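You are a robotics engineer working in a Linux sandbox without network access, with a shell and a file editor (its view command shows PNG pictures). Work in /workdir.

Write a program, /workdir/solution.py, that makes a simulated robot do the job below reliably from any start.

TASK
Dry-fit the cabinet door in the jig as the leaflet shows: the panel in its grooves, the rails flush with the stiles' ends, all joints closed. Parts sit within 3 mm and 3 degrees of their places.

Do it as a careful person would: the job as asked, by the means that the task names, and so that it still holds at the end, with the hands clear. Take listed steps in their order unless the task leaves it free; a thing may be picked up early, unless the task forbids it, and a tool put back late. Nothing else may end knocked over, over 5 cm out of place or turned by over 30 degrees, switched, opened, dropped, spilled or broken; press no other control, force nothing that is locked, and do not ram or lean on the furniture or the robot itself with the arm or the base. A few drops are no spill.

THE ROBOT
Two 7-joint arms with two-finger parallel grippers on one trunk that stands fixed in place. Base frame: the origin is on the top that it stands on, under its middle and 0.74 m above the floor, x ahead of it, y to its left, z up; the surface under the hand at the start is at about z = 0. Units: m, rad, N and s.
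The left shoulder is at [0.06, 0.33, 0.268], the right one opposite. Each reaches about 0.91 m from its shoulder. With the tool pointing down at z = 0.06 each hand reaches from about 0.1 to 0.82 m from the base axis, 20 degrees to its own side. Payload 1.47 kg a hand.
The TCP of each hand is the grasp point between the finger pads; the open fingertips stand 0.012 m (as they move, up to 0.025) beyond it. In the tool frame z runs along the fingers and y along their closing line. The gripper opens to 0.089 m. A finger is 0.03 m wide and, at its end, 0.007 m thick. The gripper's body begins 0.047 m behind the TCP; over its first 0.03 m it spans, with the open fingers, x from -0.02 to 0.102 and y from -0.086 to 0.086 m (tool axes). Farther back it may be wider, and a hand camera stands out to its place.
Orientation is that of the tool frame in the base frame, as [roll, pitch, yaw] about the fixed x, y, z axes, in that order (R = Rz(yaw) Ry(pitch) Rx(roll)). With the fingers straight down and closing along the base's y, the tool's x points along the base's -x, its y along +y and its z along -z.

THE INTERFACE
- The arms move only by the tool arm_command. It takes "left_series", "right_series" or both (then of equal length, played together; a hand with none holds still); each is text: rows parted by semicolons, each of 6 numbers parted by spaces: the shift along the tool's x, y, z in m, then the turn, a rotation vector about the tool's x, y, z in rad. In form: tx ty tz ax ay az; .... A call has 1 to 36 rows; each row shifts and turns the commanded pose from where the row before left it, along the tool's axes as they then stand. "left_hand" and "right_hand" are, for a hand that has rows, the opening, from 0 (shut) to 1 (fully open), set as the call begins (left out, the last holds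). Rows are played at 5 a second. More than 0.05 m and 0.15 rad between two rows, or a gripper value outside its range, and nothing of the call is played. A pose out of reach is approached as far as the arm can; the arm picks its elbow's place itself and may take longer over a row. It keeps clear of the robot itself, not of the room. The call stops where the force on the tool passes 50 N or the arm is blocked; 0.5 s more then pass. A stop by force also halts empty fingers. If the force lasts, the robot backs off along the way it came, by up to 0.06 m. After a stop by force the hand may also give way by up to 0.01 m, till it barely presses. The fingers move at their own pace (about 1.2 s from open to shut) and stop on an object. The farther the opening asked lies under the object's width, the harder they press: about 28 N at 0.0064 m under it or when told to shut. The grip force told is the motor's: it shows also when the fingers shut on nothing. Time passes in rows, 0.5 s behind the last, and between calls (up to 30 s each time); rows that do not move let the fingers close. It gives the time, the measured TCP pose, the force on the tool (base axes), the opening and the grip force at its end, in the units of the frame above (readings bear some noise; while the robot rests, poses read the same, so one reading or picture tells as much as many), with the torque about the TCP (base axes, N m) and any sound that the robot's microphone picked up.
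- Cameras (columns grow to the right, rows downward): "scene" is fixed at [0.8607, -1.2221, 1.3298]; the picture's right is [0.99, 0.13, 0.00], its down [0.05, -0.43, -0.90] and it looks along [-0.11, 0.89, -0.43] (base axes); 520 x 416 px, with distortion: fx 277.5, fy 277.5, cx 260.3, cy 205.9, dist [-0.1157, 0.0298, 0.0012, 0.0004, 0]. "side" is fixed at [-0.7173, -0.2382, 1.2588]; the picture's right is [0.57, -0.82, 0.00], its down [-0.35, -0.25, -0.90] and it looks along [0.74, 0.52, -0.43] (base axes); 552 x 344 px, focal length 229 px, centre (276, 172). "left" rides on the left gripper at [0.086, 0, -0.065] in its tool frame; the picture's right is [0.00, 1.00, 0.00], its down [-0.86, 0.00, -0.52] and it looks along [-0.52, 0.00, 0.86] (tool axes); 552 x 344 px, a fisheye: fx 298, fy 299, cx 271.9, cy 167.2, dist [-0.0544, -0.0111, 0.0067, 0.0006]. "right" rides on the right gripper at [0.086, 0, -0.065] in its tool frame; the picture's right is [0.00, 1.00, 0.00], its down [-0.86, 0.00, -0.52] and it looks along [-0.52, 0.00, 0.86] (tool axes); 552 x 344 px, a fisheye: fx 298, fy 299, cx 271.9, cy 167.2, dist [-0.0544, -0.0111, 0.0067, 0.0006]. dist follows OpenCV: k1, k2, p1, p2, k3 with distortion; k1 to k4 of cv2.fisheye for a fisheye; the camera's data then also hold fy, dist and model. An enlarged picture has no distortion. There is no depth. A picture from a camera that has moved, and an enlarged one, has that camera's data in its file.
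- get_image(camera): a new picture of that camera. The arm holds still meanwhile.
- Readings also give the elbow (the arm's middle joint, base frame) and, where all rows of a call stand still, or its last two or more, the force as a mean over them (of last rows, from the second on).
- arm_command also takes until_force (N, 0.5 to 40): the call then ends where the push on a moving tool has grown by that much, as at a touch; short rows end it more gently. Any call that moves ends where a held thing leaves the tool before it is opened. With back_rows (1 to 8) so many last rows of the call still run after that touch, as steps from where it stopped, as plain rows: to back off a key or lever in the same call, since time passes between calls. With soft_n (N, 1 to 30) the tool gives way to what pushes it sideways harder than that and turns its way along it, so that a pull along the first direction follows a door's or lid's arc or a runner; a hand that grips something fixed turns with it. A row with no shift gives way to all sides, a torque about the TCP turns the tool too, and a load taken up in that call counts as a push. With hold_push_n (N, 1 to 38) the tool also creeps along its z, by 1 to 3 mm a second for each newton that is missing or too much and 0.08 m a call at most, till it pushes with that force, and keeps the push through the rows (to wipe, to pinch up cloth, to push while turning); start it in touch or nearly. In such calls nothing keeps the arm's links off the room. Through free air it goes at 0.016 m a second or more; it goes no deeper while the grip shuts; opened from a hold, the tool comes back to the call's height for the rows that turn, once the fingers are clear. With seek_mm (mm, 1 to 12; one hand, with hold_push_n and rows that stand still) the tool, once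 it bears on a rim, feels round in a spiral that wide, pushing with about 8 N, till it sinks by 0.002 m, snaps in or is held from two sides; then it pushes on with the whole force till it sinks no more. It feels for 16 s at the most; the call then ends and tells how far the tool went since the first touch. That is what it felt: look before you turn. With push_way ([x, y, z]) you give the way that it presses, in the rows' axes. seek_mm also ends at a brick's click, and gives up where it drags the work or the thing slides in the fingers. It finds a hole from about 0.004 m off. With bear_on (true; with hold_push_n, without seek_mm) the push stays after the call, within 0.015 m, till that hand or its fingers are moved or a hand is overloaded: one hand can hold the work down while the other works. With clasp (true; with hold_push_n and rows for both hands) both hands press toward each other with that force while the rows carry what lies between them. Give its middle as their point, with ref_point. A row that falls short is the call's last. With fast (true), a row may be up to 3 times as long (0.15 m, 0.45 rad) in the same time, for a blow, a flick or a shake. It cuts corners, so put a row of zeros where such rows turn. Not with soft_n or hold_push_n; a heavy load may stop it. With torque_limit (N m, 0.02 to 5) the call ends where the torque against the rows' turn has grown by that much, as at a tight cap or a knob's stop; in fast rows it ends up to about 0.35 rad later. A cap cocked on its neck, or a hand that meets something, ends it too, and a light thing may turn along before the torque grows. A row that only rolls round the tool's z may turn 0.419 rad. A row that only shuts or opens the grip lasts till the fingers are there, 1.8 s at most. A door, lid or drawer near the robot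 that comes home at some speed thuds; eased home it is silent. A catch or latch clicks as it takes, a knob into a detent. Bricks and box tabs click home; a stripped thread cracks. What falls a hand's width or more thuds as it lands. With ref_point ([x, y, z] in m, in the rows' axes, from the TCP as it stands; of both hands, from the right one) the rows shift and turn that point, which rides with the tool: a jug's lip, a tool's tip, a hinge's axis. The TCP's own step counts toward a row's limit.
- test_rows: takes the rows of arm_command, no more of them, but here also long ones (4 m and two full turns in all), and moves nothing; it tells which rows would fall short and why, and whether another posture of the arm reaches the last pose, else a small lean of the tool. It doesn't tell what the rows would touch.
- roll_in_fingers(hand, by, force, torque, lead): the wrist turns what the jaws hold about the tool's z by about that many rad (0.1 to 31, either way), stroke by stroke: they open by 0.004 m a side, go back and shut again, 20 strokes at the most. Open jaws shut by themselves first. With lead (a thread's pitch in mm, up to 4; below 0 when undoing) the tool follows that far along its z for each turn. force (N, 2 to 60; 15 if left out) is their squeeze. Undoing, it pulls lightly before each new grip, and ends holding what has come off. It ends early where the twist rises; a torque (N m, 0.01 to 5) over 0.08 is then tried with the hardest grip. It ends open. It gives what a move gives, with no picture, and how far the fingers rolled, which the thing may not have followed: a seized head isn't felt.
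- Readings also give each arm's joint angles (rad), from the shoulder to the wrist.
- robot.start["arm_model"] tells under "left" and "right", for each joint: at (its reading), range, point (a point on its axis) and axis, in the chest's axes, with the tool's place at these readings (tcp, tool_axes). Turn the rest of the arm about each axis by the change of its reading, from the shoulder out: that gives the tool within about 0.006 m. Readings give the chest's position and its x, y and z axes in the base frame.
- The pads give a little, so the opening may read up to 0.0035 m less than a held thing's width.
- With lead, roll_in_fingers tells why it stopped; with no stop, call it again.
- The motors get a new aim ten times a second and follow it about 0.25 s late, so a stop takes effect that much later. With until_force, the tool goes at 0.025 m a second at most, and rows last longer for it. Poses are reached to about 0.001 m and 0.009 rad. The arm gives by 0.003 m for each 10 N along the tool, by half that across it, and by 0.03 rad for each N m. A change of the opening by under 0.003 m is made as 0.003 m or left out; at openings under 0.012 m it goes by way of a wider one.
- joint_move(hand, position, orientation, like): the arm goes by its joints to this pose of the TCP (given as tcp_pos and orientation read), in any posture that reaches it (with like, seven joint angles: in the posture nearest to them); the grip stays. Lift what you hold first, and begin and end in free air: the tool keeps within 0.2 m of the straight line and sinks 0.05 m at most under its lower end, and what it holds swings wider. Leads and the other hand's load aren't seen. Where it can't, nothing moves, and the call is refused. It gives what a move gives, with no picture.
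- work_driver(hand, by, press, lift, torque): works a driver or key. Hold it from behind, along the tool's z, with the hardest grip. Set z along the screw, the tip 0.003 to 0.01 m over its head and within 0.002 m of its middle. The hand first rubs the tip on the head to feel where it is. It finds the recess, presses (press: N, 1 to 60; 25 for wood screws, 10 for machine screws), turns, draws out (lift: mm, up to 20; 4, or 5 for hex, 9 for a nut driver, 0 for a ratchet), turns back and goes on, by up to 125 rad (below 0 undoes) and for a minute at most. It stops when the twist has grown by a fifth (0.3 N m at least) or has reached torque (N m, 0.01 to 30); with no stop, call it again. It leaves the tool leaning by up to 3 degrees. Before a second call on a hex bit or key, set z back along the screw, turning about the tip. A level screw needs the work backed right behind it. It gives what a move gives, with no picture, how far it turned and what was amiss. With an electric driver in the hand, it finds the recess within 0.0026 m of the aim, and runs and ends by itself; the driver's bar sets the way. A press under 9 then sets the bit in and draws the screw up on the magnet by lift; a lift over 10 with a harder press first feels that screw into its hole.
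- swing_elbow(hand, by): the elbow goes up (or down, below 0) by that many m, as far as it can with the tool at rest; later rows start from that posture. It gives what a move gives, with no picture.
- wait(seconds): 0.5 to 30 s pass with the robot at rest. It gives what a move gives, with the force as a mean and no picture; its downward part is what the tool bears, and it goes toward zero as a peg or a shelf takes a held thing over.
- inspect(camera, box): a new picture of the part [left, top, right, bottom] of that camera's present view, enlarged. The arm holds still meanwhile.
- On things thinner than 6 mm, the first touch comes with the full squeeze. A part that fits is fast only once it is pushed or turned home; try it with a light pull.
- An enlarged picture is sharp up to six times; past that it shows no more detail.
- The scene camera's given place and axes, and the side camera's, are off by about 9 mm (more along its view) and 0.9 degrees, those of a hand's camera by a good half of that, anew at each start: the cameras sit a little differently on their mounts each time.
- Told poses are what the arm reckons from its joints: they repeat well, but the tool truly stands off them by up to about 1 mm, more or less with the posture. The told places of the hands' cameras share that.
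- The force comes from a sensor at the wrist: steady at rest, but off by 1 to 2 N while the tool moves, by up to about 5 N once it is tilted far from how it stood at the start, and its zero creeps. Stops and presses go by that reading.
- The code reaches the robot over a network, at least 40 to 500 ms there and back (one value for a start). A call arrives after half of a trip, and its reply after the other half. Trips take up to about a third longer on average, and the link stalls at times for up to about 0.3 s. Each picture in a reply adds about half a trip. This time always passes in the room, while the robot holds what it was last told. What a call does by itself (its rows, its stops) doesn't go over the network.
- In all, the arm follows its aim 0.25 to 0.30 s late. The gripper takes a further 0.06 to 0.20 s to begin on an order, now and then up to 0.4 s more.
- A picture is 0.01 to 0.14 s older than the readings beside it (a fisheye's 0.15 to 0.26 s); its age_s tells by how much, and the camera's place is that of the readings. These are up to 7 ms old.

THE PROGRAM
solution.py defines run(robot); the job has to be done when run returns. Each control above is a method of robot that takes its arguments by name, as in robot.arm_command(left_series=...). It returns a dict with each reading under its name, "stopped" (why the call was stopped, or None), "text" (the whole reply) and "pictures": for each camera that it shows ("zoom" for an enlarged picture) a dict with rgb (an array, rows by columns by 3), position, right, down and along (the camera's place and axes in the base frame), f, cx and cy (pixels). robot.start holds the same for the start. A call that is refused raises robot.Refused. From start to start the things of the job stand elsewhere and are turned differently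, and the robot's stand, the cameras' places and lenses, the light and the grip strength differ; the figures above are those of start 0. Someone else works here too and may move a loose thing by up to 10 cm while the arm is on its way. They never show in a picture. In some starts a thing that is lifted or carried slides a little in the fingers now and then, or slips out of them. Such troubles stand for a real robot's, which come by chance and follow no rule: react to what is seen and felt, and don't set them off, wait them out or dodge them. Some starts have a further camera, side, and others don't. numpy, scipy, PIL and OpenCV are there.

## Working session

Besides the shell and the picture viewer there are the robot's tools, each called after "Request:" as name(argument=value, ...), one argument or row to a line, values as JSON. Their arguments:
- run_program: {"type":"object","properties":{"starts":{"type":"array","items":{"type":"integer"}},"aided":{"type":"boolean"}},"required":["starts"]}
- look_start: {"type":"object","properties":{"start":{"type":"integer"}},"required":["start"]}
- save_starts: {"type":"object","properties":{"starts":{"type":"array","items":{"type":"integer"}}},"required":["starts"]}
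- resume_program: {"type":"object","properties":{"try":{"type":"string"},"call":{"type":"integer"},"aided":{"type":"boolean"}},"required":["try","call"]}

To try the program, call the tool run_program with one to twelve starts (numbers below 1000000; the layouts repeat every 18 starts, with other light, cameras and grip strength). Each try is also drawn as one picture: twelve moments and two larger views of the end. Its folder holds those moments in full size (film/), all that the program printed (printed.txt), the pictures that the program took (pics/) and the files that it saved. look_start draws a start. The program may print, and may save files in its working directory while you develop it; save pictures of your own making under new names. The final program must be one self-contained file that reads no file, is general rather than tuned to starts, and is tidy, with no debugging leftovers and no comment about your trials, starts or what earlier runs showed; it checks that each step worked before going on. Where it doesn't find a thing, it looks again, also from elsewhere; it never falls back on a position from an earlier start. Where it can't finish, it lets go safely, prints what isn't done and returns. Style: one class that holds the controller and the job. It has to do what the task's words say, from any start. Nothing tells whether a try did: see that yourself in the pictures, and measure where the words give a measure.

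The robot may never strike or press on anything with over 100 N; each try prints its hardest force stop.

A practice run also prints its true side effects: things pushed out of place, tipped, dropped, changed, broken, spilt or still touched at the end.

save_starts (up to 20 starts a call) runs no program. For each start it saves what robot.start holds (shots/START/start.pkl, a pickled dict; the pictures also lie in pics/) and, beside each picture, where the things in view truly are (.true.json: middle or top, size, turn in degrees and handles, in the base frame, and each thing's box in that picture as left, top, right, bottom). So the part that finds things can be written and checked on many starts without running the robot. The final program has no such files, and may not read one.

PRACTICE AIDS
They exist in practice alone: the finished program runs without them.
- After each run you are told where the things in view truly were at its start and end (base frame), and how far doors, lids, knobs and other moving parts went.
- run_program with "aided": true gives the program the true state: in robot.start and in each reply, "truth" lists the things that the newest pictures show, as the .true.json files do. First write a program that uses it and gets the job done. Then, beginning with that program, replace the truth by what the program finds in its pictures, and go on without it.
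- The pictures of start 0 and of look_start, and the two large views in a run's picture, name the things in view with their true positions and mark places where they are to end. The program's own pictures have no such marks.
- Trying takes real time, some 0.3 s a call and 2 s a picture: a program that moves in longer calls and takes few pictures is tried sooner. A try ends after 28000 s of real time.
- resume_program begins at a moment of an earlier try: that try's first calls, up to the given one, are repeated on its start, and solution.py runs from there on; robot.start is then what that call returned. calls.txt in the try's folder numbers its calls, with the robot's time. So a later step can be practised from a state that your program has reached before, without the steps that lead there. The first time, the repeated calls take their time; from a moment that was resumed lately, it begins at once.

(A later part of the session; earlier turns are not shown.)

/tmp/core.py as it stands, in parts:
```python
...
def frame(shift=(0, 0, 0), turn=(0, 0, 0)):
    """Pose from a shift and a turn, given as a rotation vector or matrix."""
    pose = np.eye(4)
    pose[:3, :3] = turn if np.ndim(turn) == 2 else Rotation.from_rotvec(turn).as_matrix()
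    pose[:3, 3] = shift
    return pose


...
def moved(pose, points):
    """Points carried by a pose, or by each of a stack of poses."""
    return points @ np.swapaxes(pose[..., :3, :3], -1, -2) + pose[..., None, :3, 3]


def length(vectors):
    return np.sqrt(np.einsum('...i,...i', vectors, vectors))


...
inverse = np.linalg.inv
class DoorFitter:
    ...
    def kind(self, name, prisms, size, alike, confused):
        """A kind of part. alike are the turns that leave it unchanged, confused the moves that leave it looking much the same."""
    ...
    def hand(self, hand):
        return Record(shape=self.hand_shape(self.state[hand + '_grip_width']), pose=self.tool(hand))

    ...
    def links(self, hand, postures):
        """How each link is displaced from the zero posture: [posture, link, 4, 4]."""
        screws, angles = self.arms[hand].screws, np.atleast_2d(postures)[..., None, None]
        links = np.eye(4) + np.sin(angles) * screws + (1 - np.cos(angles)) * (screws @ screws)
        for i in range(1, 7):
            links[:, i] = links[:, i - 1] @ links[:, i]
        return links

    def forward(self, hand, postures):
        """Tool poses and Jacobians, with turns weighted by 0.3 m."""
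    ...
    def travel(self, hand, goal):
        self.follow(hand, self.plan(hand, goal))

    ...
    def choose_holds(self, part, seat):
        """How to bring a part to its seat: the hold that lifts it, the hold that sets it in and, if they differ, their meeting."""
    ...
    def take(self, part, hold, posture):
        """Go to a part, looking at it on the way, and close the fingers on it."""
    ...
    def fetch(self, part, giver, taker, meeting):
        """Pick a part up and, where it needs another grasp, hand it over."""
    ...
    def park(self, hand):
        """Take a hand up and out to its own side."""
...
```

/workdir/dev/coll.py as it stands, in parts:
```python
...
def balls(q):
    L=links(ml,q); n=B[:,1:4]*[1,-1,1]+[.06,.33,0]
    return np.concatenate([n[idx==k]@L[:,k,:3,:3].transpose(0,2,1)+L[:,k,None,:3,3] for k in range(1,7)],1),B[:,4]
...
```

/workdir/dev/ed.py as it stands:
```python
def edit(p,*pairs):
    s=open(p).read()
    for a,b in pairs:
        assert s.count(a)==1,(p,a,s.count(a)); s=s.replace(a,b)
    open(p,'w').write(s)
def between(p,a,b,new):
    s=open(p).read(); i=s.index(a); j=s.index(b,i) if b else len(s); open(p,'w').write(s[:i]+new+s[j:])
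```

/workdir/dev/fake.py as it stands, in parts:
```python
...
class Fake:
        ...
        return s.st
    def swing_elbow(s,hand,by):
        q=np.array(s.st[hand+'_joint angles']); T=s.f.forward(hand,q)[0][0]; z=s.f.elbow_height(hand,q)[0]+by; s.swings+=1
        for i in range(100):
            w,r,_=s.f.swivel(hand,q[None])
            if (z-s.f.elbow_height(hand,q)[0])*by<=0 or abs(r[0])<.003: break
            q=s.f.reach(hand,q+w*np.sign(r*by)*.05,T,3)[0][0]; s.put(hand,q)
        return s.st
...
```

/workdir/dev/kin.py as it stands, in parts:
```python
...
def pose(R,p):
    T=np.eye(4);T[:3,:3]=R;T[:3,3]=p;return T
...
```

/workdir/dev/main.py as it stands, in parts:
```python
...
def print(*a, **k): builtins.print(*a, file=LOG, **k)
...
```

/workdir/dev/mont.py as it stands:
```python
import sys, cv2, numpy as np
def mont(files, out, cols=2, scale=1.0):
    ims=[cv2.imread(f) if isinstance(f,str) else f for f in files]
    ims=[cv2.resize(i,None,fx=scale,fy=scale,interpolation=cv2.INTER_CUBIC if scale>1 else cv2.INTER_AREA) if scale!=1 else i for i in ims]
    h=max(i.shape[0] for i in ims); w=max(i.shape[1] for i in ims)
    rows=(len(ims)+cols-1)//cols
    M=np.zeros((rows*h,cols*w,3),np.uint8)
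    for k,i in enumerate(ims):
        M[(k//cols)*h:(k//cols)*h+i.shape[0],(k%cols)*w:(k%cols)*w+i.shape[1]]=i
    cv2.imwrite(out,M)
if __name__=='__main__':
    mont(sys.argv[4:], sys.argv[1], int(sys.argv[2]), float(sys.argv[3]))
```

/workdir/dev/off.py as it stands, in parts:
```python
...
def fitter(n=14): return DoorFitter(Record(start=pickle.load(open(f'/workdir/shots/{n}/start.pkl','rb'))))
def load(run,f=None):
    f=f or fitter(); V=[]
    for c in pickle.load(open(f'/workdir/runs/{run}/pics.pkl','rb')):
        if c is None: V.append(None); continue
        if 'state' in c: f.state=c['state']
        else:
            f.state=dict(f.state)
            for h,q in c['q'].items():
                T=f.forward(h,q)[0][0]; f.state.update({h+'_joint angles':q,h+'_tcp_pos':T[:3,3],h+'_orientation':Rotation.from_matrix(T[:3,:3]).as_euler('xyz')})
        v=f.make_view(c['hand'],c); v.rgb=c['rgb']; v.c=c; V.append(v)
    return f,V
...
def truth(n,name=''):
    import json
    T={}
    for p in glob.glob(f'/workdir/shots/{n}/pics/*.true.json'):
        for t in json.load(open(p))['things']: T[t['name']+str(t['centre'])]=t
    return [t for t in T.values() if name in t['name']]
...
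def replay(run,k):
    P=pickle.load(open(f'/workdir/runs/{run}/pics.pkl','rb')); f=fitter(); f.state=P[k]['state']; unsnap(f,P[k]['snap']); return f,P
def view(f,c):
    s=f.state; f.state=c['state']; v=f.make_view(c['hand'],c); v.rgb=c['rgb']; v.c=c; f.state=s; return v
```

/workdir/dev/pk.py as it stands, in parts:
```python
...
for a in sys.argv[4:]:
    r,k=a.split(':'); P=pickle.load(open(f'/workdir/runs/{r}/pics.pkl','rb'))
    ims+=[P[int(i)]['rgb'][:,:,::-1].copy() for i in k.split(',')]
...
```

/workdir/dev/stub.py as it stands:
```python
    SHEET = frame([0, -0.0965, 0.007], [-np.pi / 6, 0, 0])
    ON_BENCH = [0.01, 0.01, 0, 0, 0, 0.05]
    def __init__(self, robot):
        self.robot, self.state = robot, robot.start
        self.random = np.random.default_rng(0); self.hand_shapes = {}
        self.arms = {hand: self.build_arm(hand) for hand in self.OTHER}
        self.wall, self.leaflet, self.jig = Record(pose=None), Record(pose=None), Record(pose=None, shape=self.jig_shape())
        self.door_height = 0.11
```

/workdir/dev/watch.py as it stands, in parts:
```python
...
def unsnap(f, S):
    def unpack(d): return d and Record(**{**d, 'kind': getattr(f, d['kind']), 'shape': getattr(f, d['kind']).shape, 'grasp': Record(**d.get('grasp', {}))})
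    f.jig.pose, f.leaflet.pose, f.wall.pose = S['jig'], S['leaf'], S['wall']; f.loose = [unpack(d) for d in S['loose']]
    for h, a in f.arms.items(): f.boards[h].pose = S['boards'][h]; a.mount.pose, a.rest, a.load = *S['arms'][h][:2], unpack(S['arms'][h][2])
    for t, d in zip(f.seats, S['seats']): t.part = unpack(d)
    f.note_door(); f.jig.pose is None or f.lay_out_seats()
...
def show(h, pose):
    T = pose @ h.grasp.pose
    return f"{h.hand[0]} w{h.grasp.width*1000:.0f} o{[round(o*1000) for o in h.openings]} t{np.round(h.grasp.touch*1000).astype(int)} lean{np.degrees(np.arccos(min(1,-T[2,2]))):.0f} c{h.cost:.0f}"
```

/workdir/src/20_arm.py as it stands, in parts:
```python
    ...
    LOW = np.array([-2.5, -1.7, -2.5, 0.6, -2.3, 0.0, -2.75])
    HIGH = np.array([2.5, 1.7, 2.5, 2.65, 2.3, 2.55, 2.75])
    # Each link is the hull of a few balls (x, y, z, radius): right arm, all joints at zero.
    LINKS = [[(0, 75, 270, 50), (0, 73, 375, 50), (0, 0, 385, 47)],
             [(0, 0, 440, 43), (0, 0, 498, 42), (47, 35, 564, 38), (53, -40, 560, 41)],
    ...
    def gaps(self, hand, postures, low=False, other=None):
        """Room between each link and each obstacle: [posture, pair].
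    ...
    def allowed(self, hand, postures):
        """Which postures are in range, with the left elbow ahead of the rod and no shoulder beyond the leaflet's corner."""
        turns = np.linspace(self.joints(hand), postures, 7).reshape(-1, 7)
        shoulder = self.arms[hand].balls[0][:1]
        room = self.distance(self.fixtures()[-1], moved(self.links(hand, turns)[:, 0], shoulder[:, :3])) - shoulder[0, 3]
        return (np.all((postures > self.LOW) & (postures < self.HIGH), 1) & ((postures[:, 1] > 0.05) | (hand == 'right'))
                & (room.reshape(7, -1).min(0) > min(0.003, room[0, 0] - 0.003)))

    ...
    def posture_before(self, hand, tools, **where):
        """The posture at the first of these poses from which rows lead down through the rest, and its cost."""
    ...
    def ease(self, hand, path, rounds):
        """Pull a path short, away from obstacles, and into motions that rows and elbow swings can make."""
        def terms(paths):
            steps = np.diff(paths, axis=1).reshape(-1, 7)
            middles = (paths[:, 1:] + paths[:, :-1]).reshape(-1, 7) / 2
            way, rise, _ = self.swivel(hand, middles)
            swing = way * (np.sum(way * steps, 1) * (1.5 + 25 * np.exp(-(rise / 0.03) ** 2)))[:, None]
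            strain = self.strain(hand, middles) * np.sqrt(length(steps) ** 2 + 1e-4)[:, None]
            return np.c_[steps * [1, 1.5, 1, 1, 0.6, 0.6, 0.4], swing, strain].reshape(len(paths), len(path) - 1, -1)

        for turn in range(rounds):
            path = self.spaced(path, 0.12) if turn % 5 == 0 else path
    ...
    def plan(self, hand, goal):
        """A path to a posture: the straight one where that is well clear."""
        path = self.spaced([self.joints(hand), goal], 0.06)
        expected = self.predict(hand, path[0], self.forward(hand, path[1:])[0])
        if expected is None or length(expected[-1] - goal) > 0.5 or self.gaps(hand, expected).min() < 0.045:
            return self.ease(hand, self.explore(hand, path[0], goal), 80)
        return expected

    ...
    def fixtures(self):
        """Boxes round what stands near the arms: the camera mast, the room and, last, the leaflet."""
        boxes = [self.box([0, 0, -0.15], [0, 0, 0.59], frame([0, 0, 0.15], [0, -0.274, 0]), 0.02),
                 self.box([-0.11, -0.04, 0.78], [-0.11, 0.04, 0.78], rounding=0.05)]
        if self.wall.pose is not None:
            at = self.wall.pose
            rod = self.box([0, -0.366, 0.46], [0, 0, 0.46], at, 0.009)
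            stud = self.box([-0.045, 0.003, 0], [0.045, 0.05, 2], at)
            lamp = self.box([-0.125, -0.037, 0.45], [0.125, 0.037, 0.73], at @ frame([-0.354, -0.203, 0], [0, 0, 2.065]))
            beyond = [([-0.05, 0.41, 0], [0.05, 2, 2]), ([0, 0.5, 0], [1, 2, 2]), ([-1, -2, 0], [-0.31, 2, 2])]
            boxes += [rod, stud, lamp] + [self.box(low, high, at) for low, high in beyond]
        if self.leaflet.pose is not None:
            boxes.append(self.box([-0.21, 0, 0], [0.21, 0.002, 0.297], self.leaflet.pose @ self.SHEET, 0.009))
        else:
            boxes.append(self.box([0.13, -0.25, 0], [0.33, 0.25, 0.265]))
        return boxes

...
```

View /tmp/m.png

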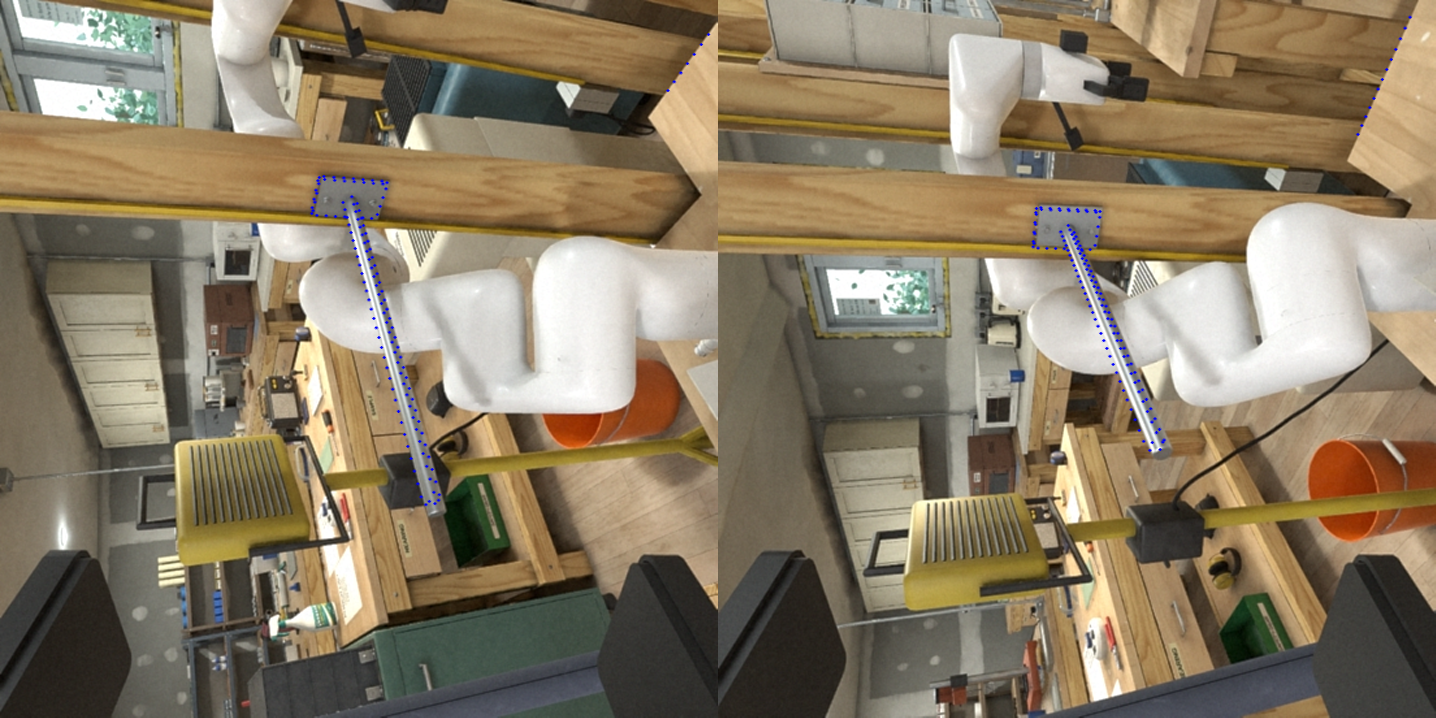

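```bash
cd /workdir && grep -l "0.105, 0.752" runs/*/printed.txt; grep -l "1.494, -1.258" runs/*/printed.txt;  grep -l "1.316, -1.279" runs/*/printed.txt; grep -B3 -A3 "leant" runs/017_start14/printed.txt | cut -c1-130 | head -30; dev/py - <<'E'
from off import *
print(truth(0,'leaflet'),truth(14,'leaflet'))
f,P=replay('024_start2',130)
foot=f.arms['left'].foot
for q in [[-1.401,0.733,2.363,2.44,-0.426,1.939,-1.878],[-1.452,0.717,2.398,2.459,-0.414,1.93,-1.902],[-1.377,0.691,2.347,2.396,-0.419,1.911,-1.899]]:
    L=f.links('left',np.array(q))[0]
    st=moved(f.wall.pose,np.array([[.045,0.003,z] for z in (.4,.45,.5,.55)]))
    print(np.round(1000*(moved(inverse(L[2]),st)-foot)).tolist())
E
cat dev/fitarm.py | head -40
```

```text
runs/019_start3/printed.txt
runs/019_start13/printed.txt
runs/019_start5/printed.txt
[ 0.026  0.62  -0.33 ] 3.6 []
[ 0.002  0.628 -0.333] 1.9 []
[-0.023  0.616 -0.337] 0.5 []
arm_command the right upper arm leant on something, up to 10 N [-1.662, -0.291, 0.408, 2.128, 0.119, 1.283, 1.838] [-0.038, 0.623,
[-0.038  0.623 -0.346] -0.6 ['the right upper arm leant on something, up to 10 N']
arm_command the right upper arm leant on something, up to 8 N [-1.662, -0.291, 0.408, 2.128, 0.119, 1.283, 1.838] [-0.065, 0.627, 
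[-0.065  0.627 -0.349] -2.5 ['the right upper arm leant on something, up to 8 N']
arm_command the right upper arm leant on something, up to 7 N [-1.662, -0.291, 0.408, 2.128, 0.119, 1.283, 1.838] [-0.087, 0.618, 
[-0.087  0.618 -0.354] -3.7 ['the right upper arm leant on something, up to 7 N']
arm_command the right upper arm leant on something, up to 10 N [-1.662, -0.291, 0.407, 2.128, 0.119, 1.283, 1.838] [-0.105, 0.621,
[-0.105  0.621 -0.36 ] -4.8 ['the right upper arm leant on something, up to 10 N']
[-0.099  0.635 -0.414] -4.8 []
arm_command the right upper arm leant on something, up to 9 N [-1.662, -0.291, 0.407, 2.128, 0.119, 1.283, 1.838] [-0.122, 0.627, 
[-0.122  0.627 -0.417] -6.0 ['the right upper arm leant on something, up to 9 N']
arm_command the right upper arm leant on something, up to 5 N [-1.662, -0.291, 0.407, 2.128, 0.119, 1.283, 1.838] [-0.143, 0.628, 
[-0.143  0.628 -0.424] -7.3 ['the right upper arm leant on something, up to 5 N']
arm_command the right upper arm leant on something, up to 11 N [-1.662, -0.291, 0.407, 2.128, 0.119, 1.283, 1.838] [-0.175, 0.641,
[-0.175  0.641 -0.424] -9.4 ['the right upper arm leant on something, up to 11 N']
arm_command the right upper arm leant on something, up to 6 N [-1.662, -0.291, 0.407, 2.128, 0.119, 1.283, 1.838] [-0.188, 0.634, 
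[-0.188  0.634 -0.433] -10.0 ['the right upper arm leant on something, up to 6 N']
arm_command the right upper arm leant on something, up to 6 N [-1.662, -0.291, 0.407, 2.128, 0.119, 1.283, 1.838] [-0.213, 0.634, 
[-0.213  0.634 -0.438] -11.3 ['the right upper arm leant on something, up to 6 N']
arm_command the right upper arm leant on something, up to 6 N [-1.662, -0.291, 0.407, 2.128, 0.119, 1.283, 1.838] [-0.232, 0.635, 
[-0.232  0.635 -0.442] -12.3 ['the right upper arm leant on something, up to 6 N']
arm_command the right upper arm leant on something, up to 7 N [-1.662, -0.291, 0.407, 2.128, 0.119, 1.283, 1.838] [-0.26, 0.641, -
[-0.26   0.641 -0.445] -13.7 ['the right upper arm leant on something, up to 7 N']
[-0.278  0.639 -0.454] -14.5 []
[-0.3    0.639 -0.457] -15.4 []
[-0.326  0.644 -0.463] -16.4 []
arm_command the right upper arm leant on something, up to 10 N [-1.662, -0.291, 0.407, 2.128, 0.119, 1.283, 1.838] [-0.349, 0.646,
[{'name': 'leaflet', 'centre': [0.197, 0.043, 0.133], 'size': [0.42, 0.193, 0.265], 'yaw': 80.0, 'tilt': 0, 'foot_top_z': [0.0, 0.265], 'box': [-39, -144, 240, 121]}] [{'name': 'leaflet', 'centre': [0.186, -0.047, 0.133], 'size': [0.42, 0.193, 0.265], 'yaw': 86.0, 'tilt': 0, 'foot_top_z': [0.0, 0.265], 'box': [-42, 46, 22, 156]}]
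[[-80.0, 1.0, 498.0], [-56.0, -22.0, 535.0], [-33.0, -46.0, 572.0], [-9.0, -69.0, 609.0]]
[[-77.0, 10.0, 499.0], [-53.0, -13.0, 536.0], [-29.0, -35.0, 574.0], [-5.0, -57.0, 612.0]]
[[-89.0, 5.0, 494.0], [-67.0, -17.0, 533.0], [-45.0, -40.0, 571.0], [-22.0, -63.0, 610.0]]
import sys; sys.path.insert(0,'dev')
from sil import *
from scipy.optimize import least_squares
np.set_printoptions(precision=3,suppress=True,linewidth=150)
st=pickle.load(open('shots/14/start.pkl','rb')); m=zero_model(st,'right')
g=np.array([np.median(i[20:150,60:150].reshape(-1,3),0) for i in I]); I=I/g[:,None,None,:]*g.mean(0)
I=np.array([cv2.GaussianBlur(i,(0,0),0.8) for i in I])
order=np.argsort(I[...,2],0); bg=np.take_along_axis(I,order[5][None,:,:,None],0)[0]
masks=[];pts=[]
for i in I:
    d=np.abs(i-bg).max(2)>22
    d=cv2.morphologyEx(d.astype(np.uint8),cv2.MORPH_OPEN,np.ones((5,5))); d=cv2.morphologyEx(d,cv2.MORPH_CLOSE,np.ones((5,5)))
    c=max(cv2.findContours(d,cv2.RETR_EXTERNAL,cv2.CHAIN_APPROX_NONE)[0],key=len)[::6,0].astype(float)
    c=c[(c.min(1)>3)&(c.max(1)<548)&(c[:,0]>128)&~((c[:,0]<185)&(c[:,1]>300)&(c[:,1]<352))]
    pts.append(c); masks.append(d)
N=np.array([[0,0,-.01,.268,.045],[1,0,.095,.268,.043],[1,0,.095,.37,.04],[1,0,0,.37,.045],[2,0,0,.46,.043],[2,.0525,.025,.561,.04],[3,.0525,-.09,.561,.037],[3,-.025,-.085,.64,.035],[3,-.025,0,.64,.04],[4,-.025,0,.75,.038],[4,-.025,.06,.83,.025],[4,-.025,.06,.904,.033],[5,-.025,-.02,.904,.035],[5,-.1,0,.88,.037],[6,-.101,0,1.0,.04],[6,-.101,0,1.08,.04]])
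L=np.array([links(m,p['q'])[0] for p in P]); idx=N[:,0].astype(int)
def cam(x):
    c=dict(P[0]); R=Rot.from_rotvec(x[:3]).as_matrix()
    for k in ('right','down','along'): c[k]=R@c[k]
    return c
def nodes(c,Lk,n,y0=-.33):
    X=np.einsum('nij,nj->ni',Lk[idx][:,:3,:3],n[:,:3]+[.06,y0,0])+Lk[idx][:,:3,3]
    t=np.linspace(0,1,8)[None,:,None]
    X=(X[:-1,None]*(1-t)+X[1:,None]*t).reshape(-1,3); r=(n[:-1,None,3:]*(1-t)+n[1:,None,3:]*t).ravel()
    return X,r
def rays(c,uv):
    d=c['along']+(uv[:,:1]-c['cx'])/c['f']*c['right']+(uv[:,1:]-c['cy'])/c['f']*c['down']; return d/np.linalg.norm(d,axis=1)[:,None]
def sd(c,d,X,r):
    V=X-c['position']; return (np.sqrt(np.maximum((V**2).sum(1)-(d@V.T)**2,0))-r).min(1)
def res(x,x0):
    c=cam(x); n=x[3:].reshape(-1,4)
    return np.concatenate([sd(c,rays(c,p),*nodes(c,Lk,n)) for p,Lk in zip(pts,L)]+[0.1*(x-x0)])
best=None
for a in (1,-1):
  for b in (1,-1):
    for e in (1,-1):
        n=N[:,1:].copy(); n[:4,1]*=a; n[4:9,1]*=b; n[9:,1]*=e; x=np.r_[0,0,0,n.ravel()]
        s=np.minimum(np.abs(res(x,x)),.03).mean()
        if best is None or s<best[0]: best=(s,x)
```

```bash
cd /workdir && dev/py - <<'E'
from off import *
def near(f,h,q,pose):
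    L=f.links(h,np.array(q))[0]; foot=f.arms[h].foot
    edge=moved(pose@f.SHEET,np.array([[x,0,.299] for x in np.linspace(-.21,.21,85)]+[[x,0,z] for x in (-.21,.21) for z in np.linspace(.2,.299,20)]))
    X=moved(inverse(L[1]),edge); B=f.arms[h].balls[0]
    d=(cdist(X,B[:,:3])-B[:,3]).min(1); k=d.argmin()
    return round(d[k]*1000),tuple(np.round((X[k]-foot)*[1000,1000 if h=='right' else -1000,1000]).astype(int).tolist())
def lp(t): return frame([*t['centre'][:2],0],[0,0,np.radians(t['yaw'])])
f=fitter()
print('contact',near(f,'right',[-.038,.623,-.346,0,0,0,0],lp(truth(14,'leaflet')[0])),'free',near(f,'right',[-.023,.616,-.346,0,0,0,0],lp(truth(14,'leaflet')[0])))
print('contact',near(f,'right',[-.105,.752,0,0,0,0,0],lp(dict(centre=[.2,-.005],yaw=82))))
print('contact',near(f,'left',[-.035,1.011,0,0,0,0,0],lp(dict(centre=[.198,.042],yaw=80))))
S=set()
for r in sorted(glob.glob('runs/02[34]_*')):
    P=pickle.load(open(r+'/pics.pkl','rb')); pose=None
    for c in P:
        for t in c['truth'] or []:
            if t['name']=='leaflet': pose=lp(t)
        if pose is None: continue
        for h in f.arms:
            d,p=near(f,h,c['state'][h+'_joint angles'],pose)
            if d<27: S.add((d,p,h[0],r[5:]))
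for s in sorted(S)[:40]: print(s)
E
```

```text
contact (-3, (46, 79, 299)) free (-2, (47, 79, 299))
contact (15, (34, 130, 297))
contact (16, (65, 81, 367))
(-26, (20, 86, 266), 'r', '024_start5')
(-23, (-3, 101, 266), 'r', '024_start0')
(-21, (29, 79, 271), 'r', '024_start7')
(-18, (21, 97, 285), 'r', '024_start0')
(-14, (35, 75, 283), 'r', '024_start7')
(-13, (36, 81, 275), 'r', '024_start5')
(-2, (47, 84, 282), 'r', '023_start14')
(-2, (47, 84, 283), 'r', '024_start14')
(6, (56, 79, 276), 'r', '023_start14')
(6, (56, 79, 276), 'r', '024_start14')
(12, (61, 64, 328), 'l', '024_start5')
(14, (62, 43, 314), 'r', '024_start5')
(14, (63, 79, 365), 'l', '024_start0')
(15, (5, 140, 268), 'l', '024_start0')
(15, (58, 102, 304), 'l', '024_start7')
(15, (61, 99, 309), 'l', '024_start7')
(16, (59, 106, 289), 'l', '024_start7')
(16, (60, 99, 307), 'l', '024_start7')
(16, (60, 101, 305), 'l', '024_start7')
(16, (62, 98, 308), 'l', '024_start7')
(17, (-5, 142, 262), 'l', '023_start2')
(17, (41, 110, 230), 'l', '024_start4')
(17, (48, 121, 297), 'l', '024_start4')
(17, (64, 91, 319), 'l', '024_start7')
(17, (66, 63, 316), 'l', '024_start5')
(18, (61, 104, 290), 'l', '024_start7')
(18, (62, 104, 290), 'l', '024_start7')
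(18, (66, 39, 330), 'r', '023_start14')
(19, (-39, 132, 263), 'r', '024_start3')
(19, (-25, 137, 250), 'l', '024_start0')
(19, (33, 134, 281), 'l', '024_start0')
(19, (57, 114, 265), 'r', '024_start4')
(19, (62, 104, 288), 'l', '024_start7')
(19, (62, 105, 287), 'l', '024_start7')
(19, (63, 103, 288), 'l', '024_start7')
(19, (63, 103, 290), 'l', '024_start7')
(19, (64, 98, 304), 'l', '024_start7')
(19, (64, 98, 305), 'l', '024_start7')
(19, (65, 97, 305), 'l', '024_start7')
(19, (66, 89, 341), 'l', '024_start4')
```

```bash
cd /workdir
dev/py - <<'E'
from off import *
for run,k in (('024_start2',71),('024_start5',59),('024_start7',72)):
    P=pickle.load(open(f'runs/{run}/pics.pkl','rb'))
    print(run,[(c['call'],c['hand'],np.array(c['state'][c['hand']+'_joint angles']),c['state'][c['hand']+'_tcp_pos']) for c in P[k:k+1]], P[k-2]['call'])
    L=open(f'runs/{run}/calls.txt').read().split('\n')
    print(' '.join(l.replace(' s ',' ').replace('arm_command','a').replace('swing_elbow','s')+';' for l in L[P[k]['call']:P[k]['call']+22]))
E
cat dev/t_plan.py dev/fake.py
```

```text
024_start2 [(494, 'right', array([ 0.93 ,  0.801,  0.009,  1.312,  0.97 ,  0.717, -1.681]), [0.4345, 0.3272, 0.1509])] 466
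495 1213.8 a; 496 1218.8 a; 497 1220.4 a; 498 1226.6 a; 499 1233.7 a; 500 1239.0 a; 501 1243.7 a; 502 1247.3 a; 503 1248.5 a; 504 1249.6 s; 505 1251.0 a; 506 1252.4 a; 507 1253.7 a; 508 1255.1 a; 509 1256.5 a; 510 1257.8 a; 511 1259.1 a; 512 1260.2 s; 513 1261.7 a; 514 1262.8 s; 515 1264.2 a; 516 1265.3 s;
024_start5 [(392, 'right', array([-0.106,  0.166,  0.093,  2.278,  1.604,  1.592,  1.222]), [0.4953, -0.0886, 0.291])] 380
393 975.7 a; 394 980.6 a; 395 982.3 a; 396 983.8 a; 397 987.4 a; 398 989.1 a; 399 993.1 a; 400 996.7 a; 401 1004.0 a; 402 1006.8 a; 403 1007.9 s; 404 1009.8 a; 405 1010.9 s; 406 1012.6 a; 407 1013.7 s; 408 1015.2 a; 409 1016.3 s; 410 1022.5 a; 411 1027.0 a; 412 1028.0 a; 413 1030.1 a; 414 1035.7 a;
024_start7 [(429, 'right', array([ 1.016,  0.747, -0.056,  1.466,  1.147,  0.468,  1.491]), [0.4535, 0.311, 0.1363])] 411
430 974.6 a; 431 979.7 a; 432 981.1 a; 433 984.1 a; 434 985.0 a; 435 986.7 a; 436 988.8 a; 437 994.9 a; 438 1000.2 a; 439 1003.7 a; 440 1006.7 a; 441 1007.7 s; 442 1010.6 a; 443 1011.5 s; 444 1017.8 a; 445 1020.9 a; 446 1023.4 a; 447 1024.5 wait; 448 1024.6 inspect; 449 1024.8 inspect; 450 1027.5 a; 451 1032.5 a;
from off import *
np.set_printoptions(precision=2,suppress=True,linewidth=200)
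def scene(n):
    f=fitter(n); S=pickle.load(open(f'/workdir/dev/scenes/scene{n}.pkl','rb'))
    f.jig.pose=S['jig']; f.leaflet.pose=S['leaf']; f.wall.pose=frame([-.002,.521+.1*(n%18==1),0])
    for h in f.boards: f.boards[h].pose=S['boards'][h]
    f.loose=[Record(kind=getattr(f,k),shape=getattr(f,k).shape,pose=P) for k,P in S['parts']]
    f.state=dict(f.state)
    f.state['left_joint angles']=f.WAY_OUT[-1]; f.travel=lambda h,q:f.state.update({h+'_joint angles':q})
    for h in ('right','left'): f.park(h)
    return f
def d(h,pose):
    T=pose@h.grasp.pose
    return f"{h.hand[0]} w{h.grasp.width*1000:.0f} o{[round(o*1000) for o in h.openings]} t{np.round(h.grasp.touch*1000).astype(int)} g{h.grasp.cost:.1f} lean{np.degrees(np.arccos(min(1,-T[2,2]))):.0f} c{h.cost:.0f}"
if __name__=='__main__':
  for n in map(int,sys.argv[1:]):
    f=scene(n); J=f.jig.pose
    seats=[(f.stile,frame([0,0,.0485])),(f.rail,frame([.0917,0,.1145])),(f.rail,frame([-.0917,0,.1145],[0,0,np.pi])),(f.panel,frame([0,0,.114])),(f.stile,frame([0,0,.1805],[np.pi,0,0]))]
    for kind,P in seats:
        seat=Record(kind=kind,pose=J@P); t=time.time()
        part=max([p for p in f.loose if p.kind is kind],key=lambda p:max((seat.pose@a@inverse(p.pose))[2,2] for a in kind.alike))
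        g,k,m=f.choose_holds(part,seat)
        if g is None or m or g.cost>9: print(n,kind.name,f'{time.time()-t:.0f}s',g and d(g,part.pose),m and '-> '+d(k,k.goal) or '',flush=True)
        f.loose=[p for p in f.loose if p is not part]; part.pose=seat.pose; f.fitted.append(part); f.door_height=max(f.door_height,moved(part.pose,part.shape.corners)[:,2].max())
import numpy as np, pickle, time, sys
from scipy.spatial.transform import Rotation
class Fake:
    def __init__(s,n,S,drift=0.03):
        s.start=pickle.load(open(f'/workdir/shots/{n}/start.pkl','rb')); s.st=dict(s.start); s.S=S; s.rng=np.random.default_rng(n); s.drift=drift; s.trace=[]; s.calls=0; s.swings=0
    def put(s,h,q):
        T=s.f.forward(h,q)[0][0]; s.st=dict(s.st); s.st.update({h+'_joint angles':q,h+'_tcp_pos':T[:3,3],h+'_orientation':Rotation.from_matrix(T[:3,:3]).as_euler('xyz'),'stopped':None}); s.trace.append(q); return s.st
    def arm_command(s,**k):
        h='left' if 'left_series' in k else 'right'; q=np.array(s.st[h+'_joint angles']); T=s.f.tool(h); s.calls+=1; b=s.rng.normal(0,s.drift,7)
        for r in k[h+'_series'].split(';'):
            r=np.array(r.split(),float); T=T@s.S.frame(r[:3],r[3:]); q1=s.f.reach(h,q[None],T,4)[0]; q=s.f.reach(h,q1+b*np.linalg.norm(q1-q),T,3)[0][0]; s.put(h,q)
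        return s.st
    def swing_elbow(s,hand,by):
        q=np.array(s.st[hand+'_joint angles']); T=s.f.forward(hand,q)[0][0]; z=s.f.elbow_height(hand,q)[0]+by; s.swings+=1
        for i in range(100):
            w,r,_=s.f.swivel(hand,q[None])
            if (z-s.f.elbow_height(hand,q)[0])*by<=0 or abs(r[0])<.003: break
            q=s.f.reach(hand,q+w*np.sign(r*by)*.05,T,3)[0][0]; s.put(hand,q)
        return s.st
    def wait(s,seconds): return s.st
    def inspect(s,camera,box): s.boxes=getattr(s,'boxes',[])+[(box,s.st[camera+'_joint angles'])]; return {'text':'','pictures':{'zoom':{}}}
    Refused=Exception
```

```bash
cd /workdir && cat > dev/t_carry.py <<'E'
from off import *
import core
from fake import Fake
from builtins import print
def dry(f):
    k=Fake(14,core); k.f=f; k.st=dict(f.state); f.robot=k; f.sight=lambda *a:None; f.check_grips=lambda:None; k.carry=[]
    f.weigh=lambda *a:0
    put=k.put
    def put2(h,q):
        if f.arms[h].load: k.carry.append((f.forward(h,q)[0][0]@f.arms[h].load.in_hand)[:3,3])
        return put(h,q)
    k.put=put2
    def grip(h,o): k.st=f.state=dict(k.st); f.state[h+'_grip_width']=o or f.want
    f.grip=grip; take=f.take
    def take2(part,hold,p): f.want=hold.grasp.width; take(part,hold,p); k.first=getattr(k,'first',k.calls+k.swings)
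    f.take=take2; core.print=lambda *a,**k:None; core.mm=mm
    return k
def cases(runs):
    for r in runs:
        P=pickle.load(open(f'runs/{r}/pics.pkl','rb'))
        for i,c in enumerate(P):
            if c['stack'][-3:]==['fetch','take','sight'] and 'examine' in P[i-1]['stack']:
                f=fitter(); f.state=P[i-1]['state']; unsnap(f,c['snap'])
                seat=[s for s in f.seats if not s.part][0]; tcp=np.array(P[i+1]['state'][c['hand']+'_tcp_pos'])
                part=min([p for p in f.loose if p.kind is seat.kind],key=lambda p:length(p.pose[:3,3]-tcp))
                yield r,i,f,part,seat
if __name__=='__main__':
  for r,i,f,part,seat in cases(sys.argv[1:]):
    k=dry(f); t=time.time(); at=part.pose
    try:
        g,h,m=f.choose_holds(part,seat)
        f.fetch(part,g,h,m); f.travel(h.hand,h.postures[-1]); C=np.array(k.carry)
        print(r[4:],i,seat.kind.name,show(g,at),m and h.hand[0] or '-',f'calls {k.calls+k.swings-k.first} rows {len(C)} len {length(np.diff(C,axis=0)).sum():.2f}',np.round(C.min(0)[:2],2),np.round(C.max(0),2),f'{time.time()-t:.0f}s',flush=True)
    except Exception as e: print(r,i,'FAIL',repr(e))
E
(dev/py dev/t_carry.py 024_start2 024_start5 024_start7 > /tmp/a.txt 2>&1 &  dev/py dev/t_carry.py 024_start0 024_start4 024_start14 > /tmp/b.txt 2>&1; wait); cat /tmp/a.txt /tmp/b.txt
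```

```text
start2 27 stile r w19 o[45, 45] t[ 0  0 10] lean8 c2 - calls 3 rows 70 len 0.56 [ 0.5 -0.2] [0.56 0.08 0.23] 3s
start2 38 rail r w19 o[45, 45] t[ -1   0 -15] lean30 c5 - calls 4 rows 65 len 0.77 [0.35 0.02] [0.49 0.41 0.28] 5s
start2 53 rail l w57 o[83] t[ 0  1 12] lean29 c5 r calls 22 rows 84 len 1.02 [ 0.34 -0.01] [0.59 0.39 0.48] 17s
start2 70 panel r w6 o[32, 32] t[ 29   0 -40] lean45 c13 - calls 4 rows 84 len 1.01 [0.23 0.02] [0.5  0.45 0.35] 9s
start5 28 stile l w57 o[83] t[40  5  0] lean1 c10 r calls 24 rows 108 len 1.02 [ 0.39 -0.21] [0.58 0.06 0.36] 16s
start5 41 rail l w19 o[45, 45] t[  0   0 -17] lean0 c2 - calls 4 rows 80 len 0.55 [0.53 0.06] [0.62 0.34 0.26] 2s
start5 56 rail l w19 o[45] t[  0   0 -23] lean0 c3 r calls 18 rows 114 len 1.52 [ 0.37 -0.04] [0.8  0.48 0.32] 17s
start7 28 stile r w19 o[45, 45] t[ 0  0 10] lean0 c2 - calls 3 rows 56 len 0.65 [ 0.48 -0.39] [ 0.59 -0.05  0.26] 3s
start7 39 rail l w19 o[45, 45] t[  3   0 -16] lean15 c3 - calls 7 rows 128 len 1.30 [ 0.39 -0.05] [0.73 0.36 0.54] 3s
start7 54 rail l w57 o[83] t[ 0 -1 -2] lean12 c4 r calls 20 rows 90 len 1.00 [ 0.49 -0.07] [0.61 0.42 0.37] 16s
start7 71 panel r w6 o[32] t[-30   0 -33] lean46 c8 l calls 22 rows 194 len 2.59 [ 0.46 -0.69] [0.85 0.39 0.34] 11s
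start0 28 stile r w19 o[27, 45] t[ 0  0 25] lean0 c24 - calls 3 rows 67 len 0.87 [ 0.47 -0.25] [0.61 0.04 0.47] 9s
start0 39 rail l w19 o[45, 45] t[  3   0 -16] lean15 c4 - calls 3 rows 62 len 0.74 [0.48 0.1 ] [0.73 0.44 0.23] 2s
start0 50 rail l w19 o[45, 45] t[  3   0 -16] lean16 c5 - calls 3 rows 59 len 0.72 [0.48 0.1 ] [0.72 0.44 0.23] 2s
start0 73 rail r w57 o[73] t[0 4 3] lean15 c9 l calls 15 rows 135 len 1.81 [ 0.27 -0.13] [0.52 0.35 0.5 ] 23s
start0 90 panel l w6 o[32, 32] t[-22   0 -28] lean15 c7 - calls 7 rows 111 len 1.78 [0.43 0.02] [0.74 0.85 0.42] 8s
start0 101 stile r w19 o[45, 45] t[  0   0 -10] lean0 c2 - calls 3 rows 71 len 0.93 [ 0.47 -0.28] [0.61 0.02 0.53] 2s
start0 112 stile r w19 o[45, 45] t[  0   0 -10] lean0 c2 - calls 3 rows 68 len 0.86 [ 0.47 -0.28] [0.61 0.02 0.49] 2s
start4 28 stile r w19 o[45, 45] t[ 0  0 10] lean0 c2 - calls 3 rows 56 len 0.50 [ 0.45 -0.17] [0.52 0.04 0.29] 3s
start4 40 stile r w19 o[45] t[-40   0 -10] lean0 c5 l calls 16 rows 109 len 1.17 [ 0.47 -0.34] [0.67 0.12 0.39] 11s
start4 53 rail r w19 o[35, 45] t[ -4   0 -16] lean15 c5 - calls 4 rows 64 len 0.57 [0.37 0.11] [0.52 0.37 0.25] 4s
start4 68 rail r w57 o[83] t[ 0  5 27] lean18 c18 l calls 21 rows 196 len 1.75 [ 0.37 -0.05] [0.63 0.27 0.5 ] 19s
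start4 85 panel l w6 o[32, 32] t[-22   0 -28] lean15 c9 - calls 13 rows 120 len 1.57 [0.23 0.04] [0.69 0.65 0.28] 7s
start4 112 stile l w57 o[73] t[-77   6   0] lean15 c21 r calls 19 rows 102 len 1.18 [ 0.31 -0.18] [0.57 0.11 0.36] 19s
start14 24 stile r w19 o[45, 45] t[ 0  0 10] lean4 c2 - calls 3 rows 54 len 0.76 [ 0.45 -0.37] [0.64 0.03 0.24] 2s
start14 35 rail r w57 o[83] t[  0  -1 -12] lean45 c8 l calls 20 rows 115 len 1.38 [0.37 0.02] [0.57 0.41 0.27] 17s
start14 52 rail r w57 o[83] t[ 0  5 10] lean7 c19 l calls 19 rows 135 len 1.23 [ 0.48 -0.14] [0.61 0.27 0.45] 17s
start14 69 panel r w6 o[32, 32] t[ 25   0 -40] lean30 c9 - calls 3 rows 61 len 0.67 [0.45 0.03] [0.57 0.36 0.32] 3s
start14 82 stile r w19 o[45, 45] t[  0   0 -10] lean0 c2 - calls 3 rows 62 len 0.64 [ 0.45 -0.28] [0.57 0.03 0.36] 2s
```

```bash
cd /workdir
cat > /tmp/e.py <<'E'
from ed import *
edit('src/20_arm.py',
("[[(0, 75, 270, 50), (0, 73, 375, 50), (0, 0, 385, 47)],","[[(0, 75, 270, 50), (20, 75, 382, 48), (-20, 75, 382, 48), (0, 0, 385, 47)],"),
("[0.045, 0.05, 2], at)","[0.08, 0.05, 2], at)"),
("2.5, 2.65, 2.3, 2.55, 2.75])","2.5, 2.95, 2.3, 2.55, 2.75])"),
("(postures[:, 1] > 0.05) |","(postures[:, 1] > 0.25) |"),
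('''        """Pull a path short, away from obstacles, and into motions that rows and elbow swings can make."""
        def terms(paths):
''','''        """Pull a path short, above all a load's, away from obstacles, and into motions that rows and elbow swings can make."""
        load = self.arms[hand].load

        def terms(paths):
'''),
('''            return np.c_[steps * [1, 1.5, 1, 1, 0.6, 0.6, 0.4], swing, strain]''','''            if load:
                places = (self.forward(hand, paths.reshape(-1, 7))[0] @ load.in_hand)[:, :3, 3].reshape(len(paths), -1, 3)
                strain = np.c_[strain, 25 * np.diff(places, axis=1).reshape(-1, 3)]
            return np.c_[steps * [1, 1.5, 1, 1, 0.6, 0.6, 0.4], swing, strain]'''),
('''        if expected is None or length(expected[-1] - goal) > 0.5 or self.gaps(hand, expected).min() < 0.045:
''','''        if (expected is None or self.arms[hand].load or length(expected[-1] - goal) > 0.5
                or self.gaps(hand, expected).min() < 0.045):
'''))
E
dev/py /tmp/e.py; cat > dev/t_reach.py <<'E'
from off import *
from builtins import print
f,P=replay('024_start2',80); f.travel=lambda h,q:f.state.update({h+'_joint angles':q})
for h in f.arms: f.park(h)
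xs=np.arange(.14,.7,.06)
print('     ',' '.join(f'{x:5.2f}' for x in xs))
for y in eval(sys.argv[1]):
    row=[]
    for x in xs:
        s=''
        for h in f.arms:
            n=[]
            for lean,bs in ((0,[0]),(.5,np.arange(4)*np.pi/2)):
                c=0
                for b in bs:
                    for yaw in (0,1.5,-1.5):
                        T=frame([x,y,.03],lean*np.array([np.cos(b),np.sin(b),0]))@frame(turn=[0,0,yaw])@frame(turn=f.DOWN)
                        if f.posture_before(h,[frame([0,0,.145])@T,T])[0] is not None: c+=1; break
                n.append(c)
            s+=(h[0].upper() if n[0] else '.')+str(n[1])
        row.append(f'{s:>5}')
    print(f'{y:5.2f}',' '.join(row),flush=True)
E
(dev/py dev/t_reach.py "np.arange(.6,0,-.08)" > /tmp/a.txt 2>&1 & dev/py dev/t_reach.py "np.arange(-.04,-.56,-.08)" > /tmp/b.txt 2>&1; wait); cat /tmp/a.txt; tail -n +2 /tmp/b.txt
```

```text
       0.14  0.20  0.26  0.32  0.38  0.44  0.50  0.56  0.62  0.68
 0.60  .1.0  L0.0  L0.0  .1.0  .1.0  .2.0  .2.0  L3.0  L3.0  L2.0
 0.52  .0.0  .2.0  L1.0  L0.0  L1.0  .1.0  .2.0  L2.0  L3.0  L3.0
 0.44  .0.0  .1.0  .2.1  .0.0  .0.0  .0.0  .1.0  .2.0  L3.0  L3.0
 0.36  .0.0  .0.0  .0.1  .0.1  .0.1  .1.1  .1.0  .1.0  L4.0  L3.0
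 0.28  .0.1  .0.1  .0R2  .0R2  .0R2  .0.2  .1.2  .2.0  L4.0  L3.0
 0.20  .0.0  .0.0  .0.1  .0R2  .0R2  .1R2  .1R2  L2.2  L4.1  L3.0
 0.12  .0.0  .0.0  .0.1  L0R3  .0R3  .1R3  .1R1  L1R1  L2.1  L2.1
 0.04  .0.0  .0.0  .0.0  .0R2  .0.0  .0.0  .0.0  .0.0  L1R0  .1.0
-0.04  .0.0  .0.0  .0.1  .2R3  .2R3  .1R2  L1R1  .0.0  .0.0  .1.0
-0.12  .0.0  .0.0  .1.0  .2R3  L2R4  L4R4  L1R3  L1R3  .1R2  .0R2
-0.20  .0.0  .0.0  .1.1  L2R3  L3R3  L2R4  L2R4  .2R4  .0R3  .0R3
-0.28  .0.0  .1.0  L1.1  L1R3  L2R3  .2R4  .2R3  .0R4  .0R3  .0R3
-0.36  .0.0  .0.0  .0.1  .2R3  .1R3  .1R3  .0R3  .0R4  .0R3  .0R3
-0.44  .0.0  .0.2  .0.2  .0R3  .0R3  .0R4  .0R4  .0R4  .0R4  .0R3
-0.52  .0.2  .0.2  .0R2  .0R3  .0R4  .0R4  .0R4  .0R4  .0R3  .0R3
```

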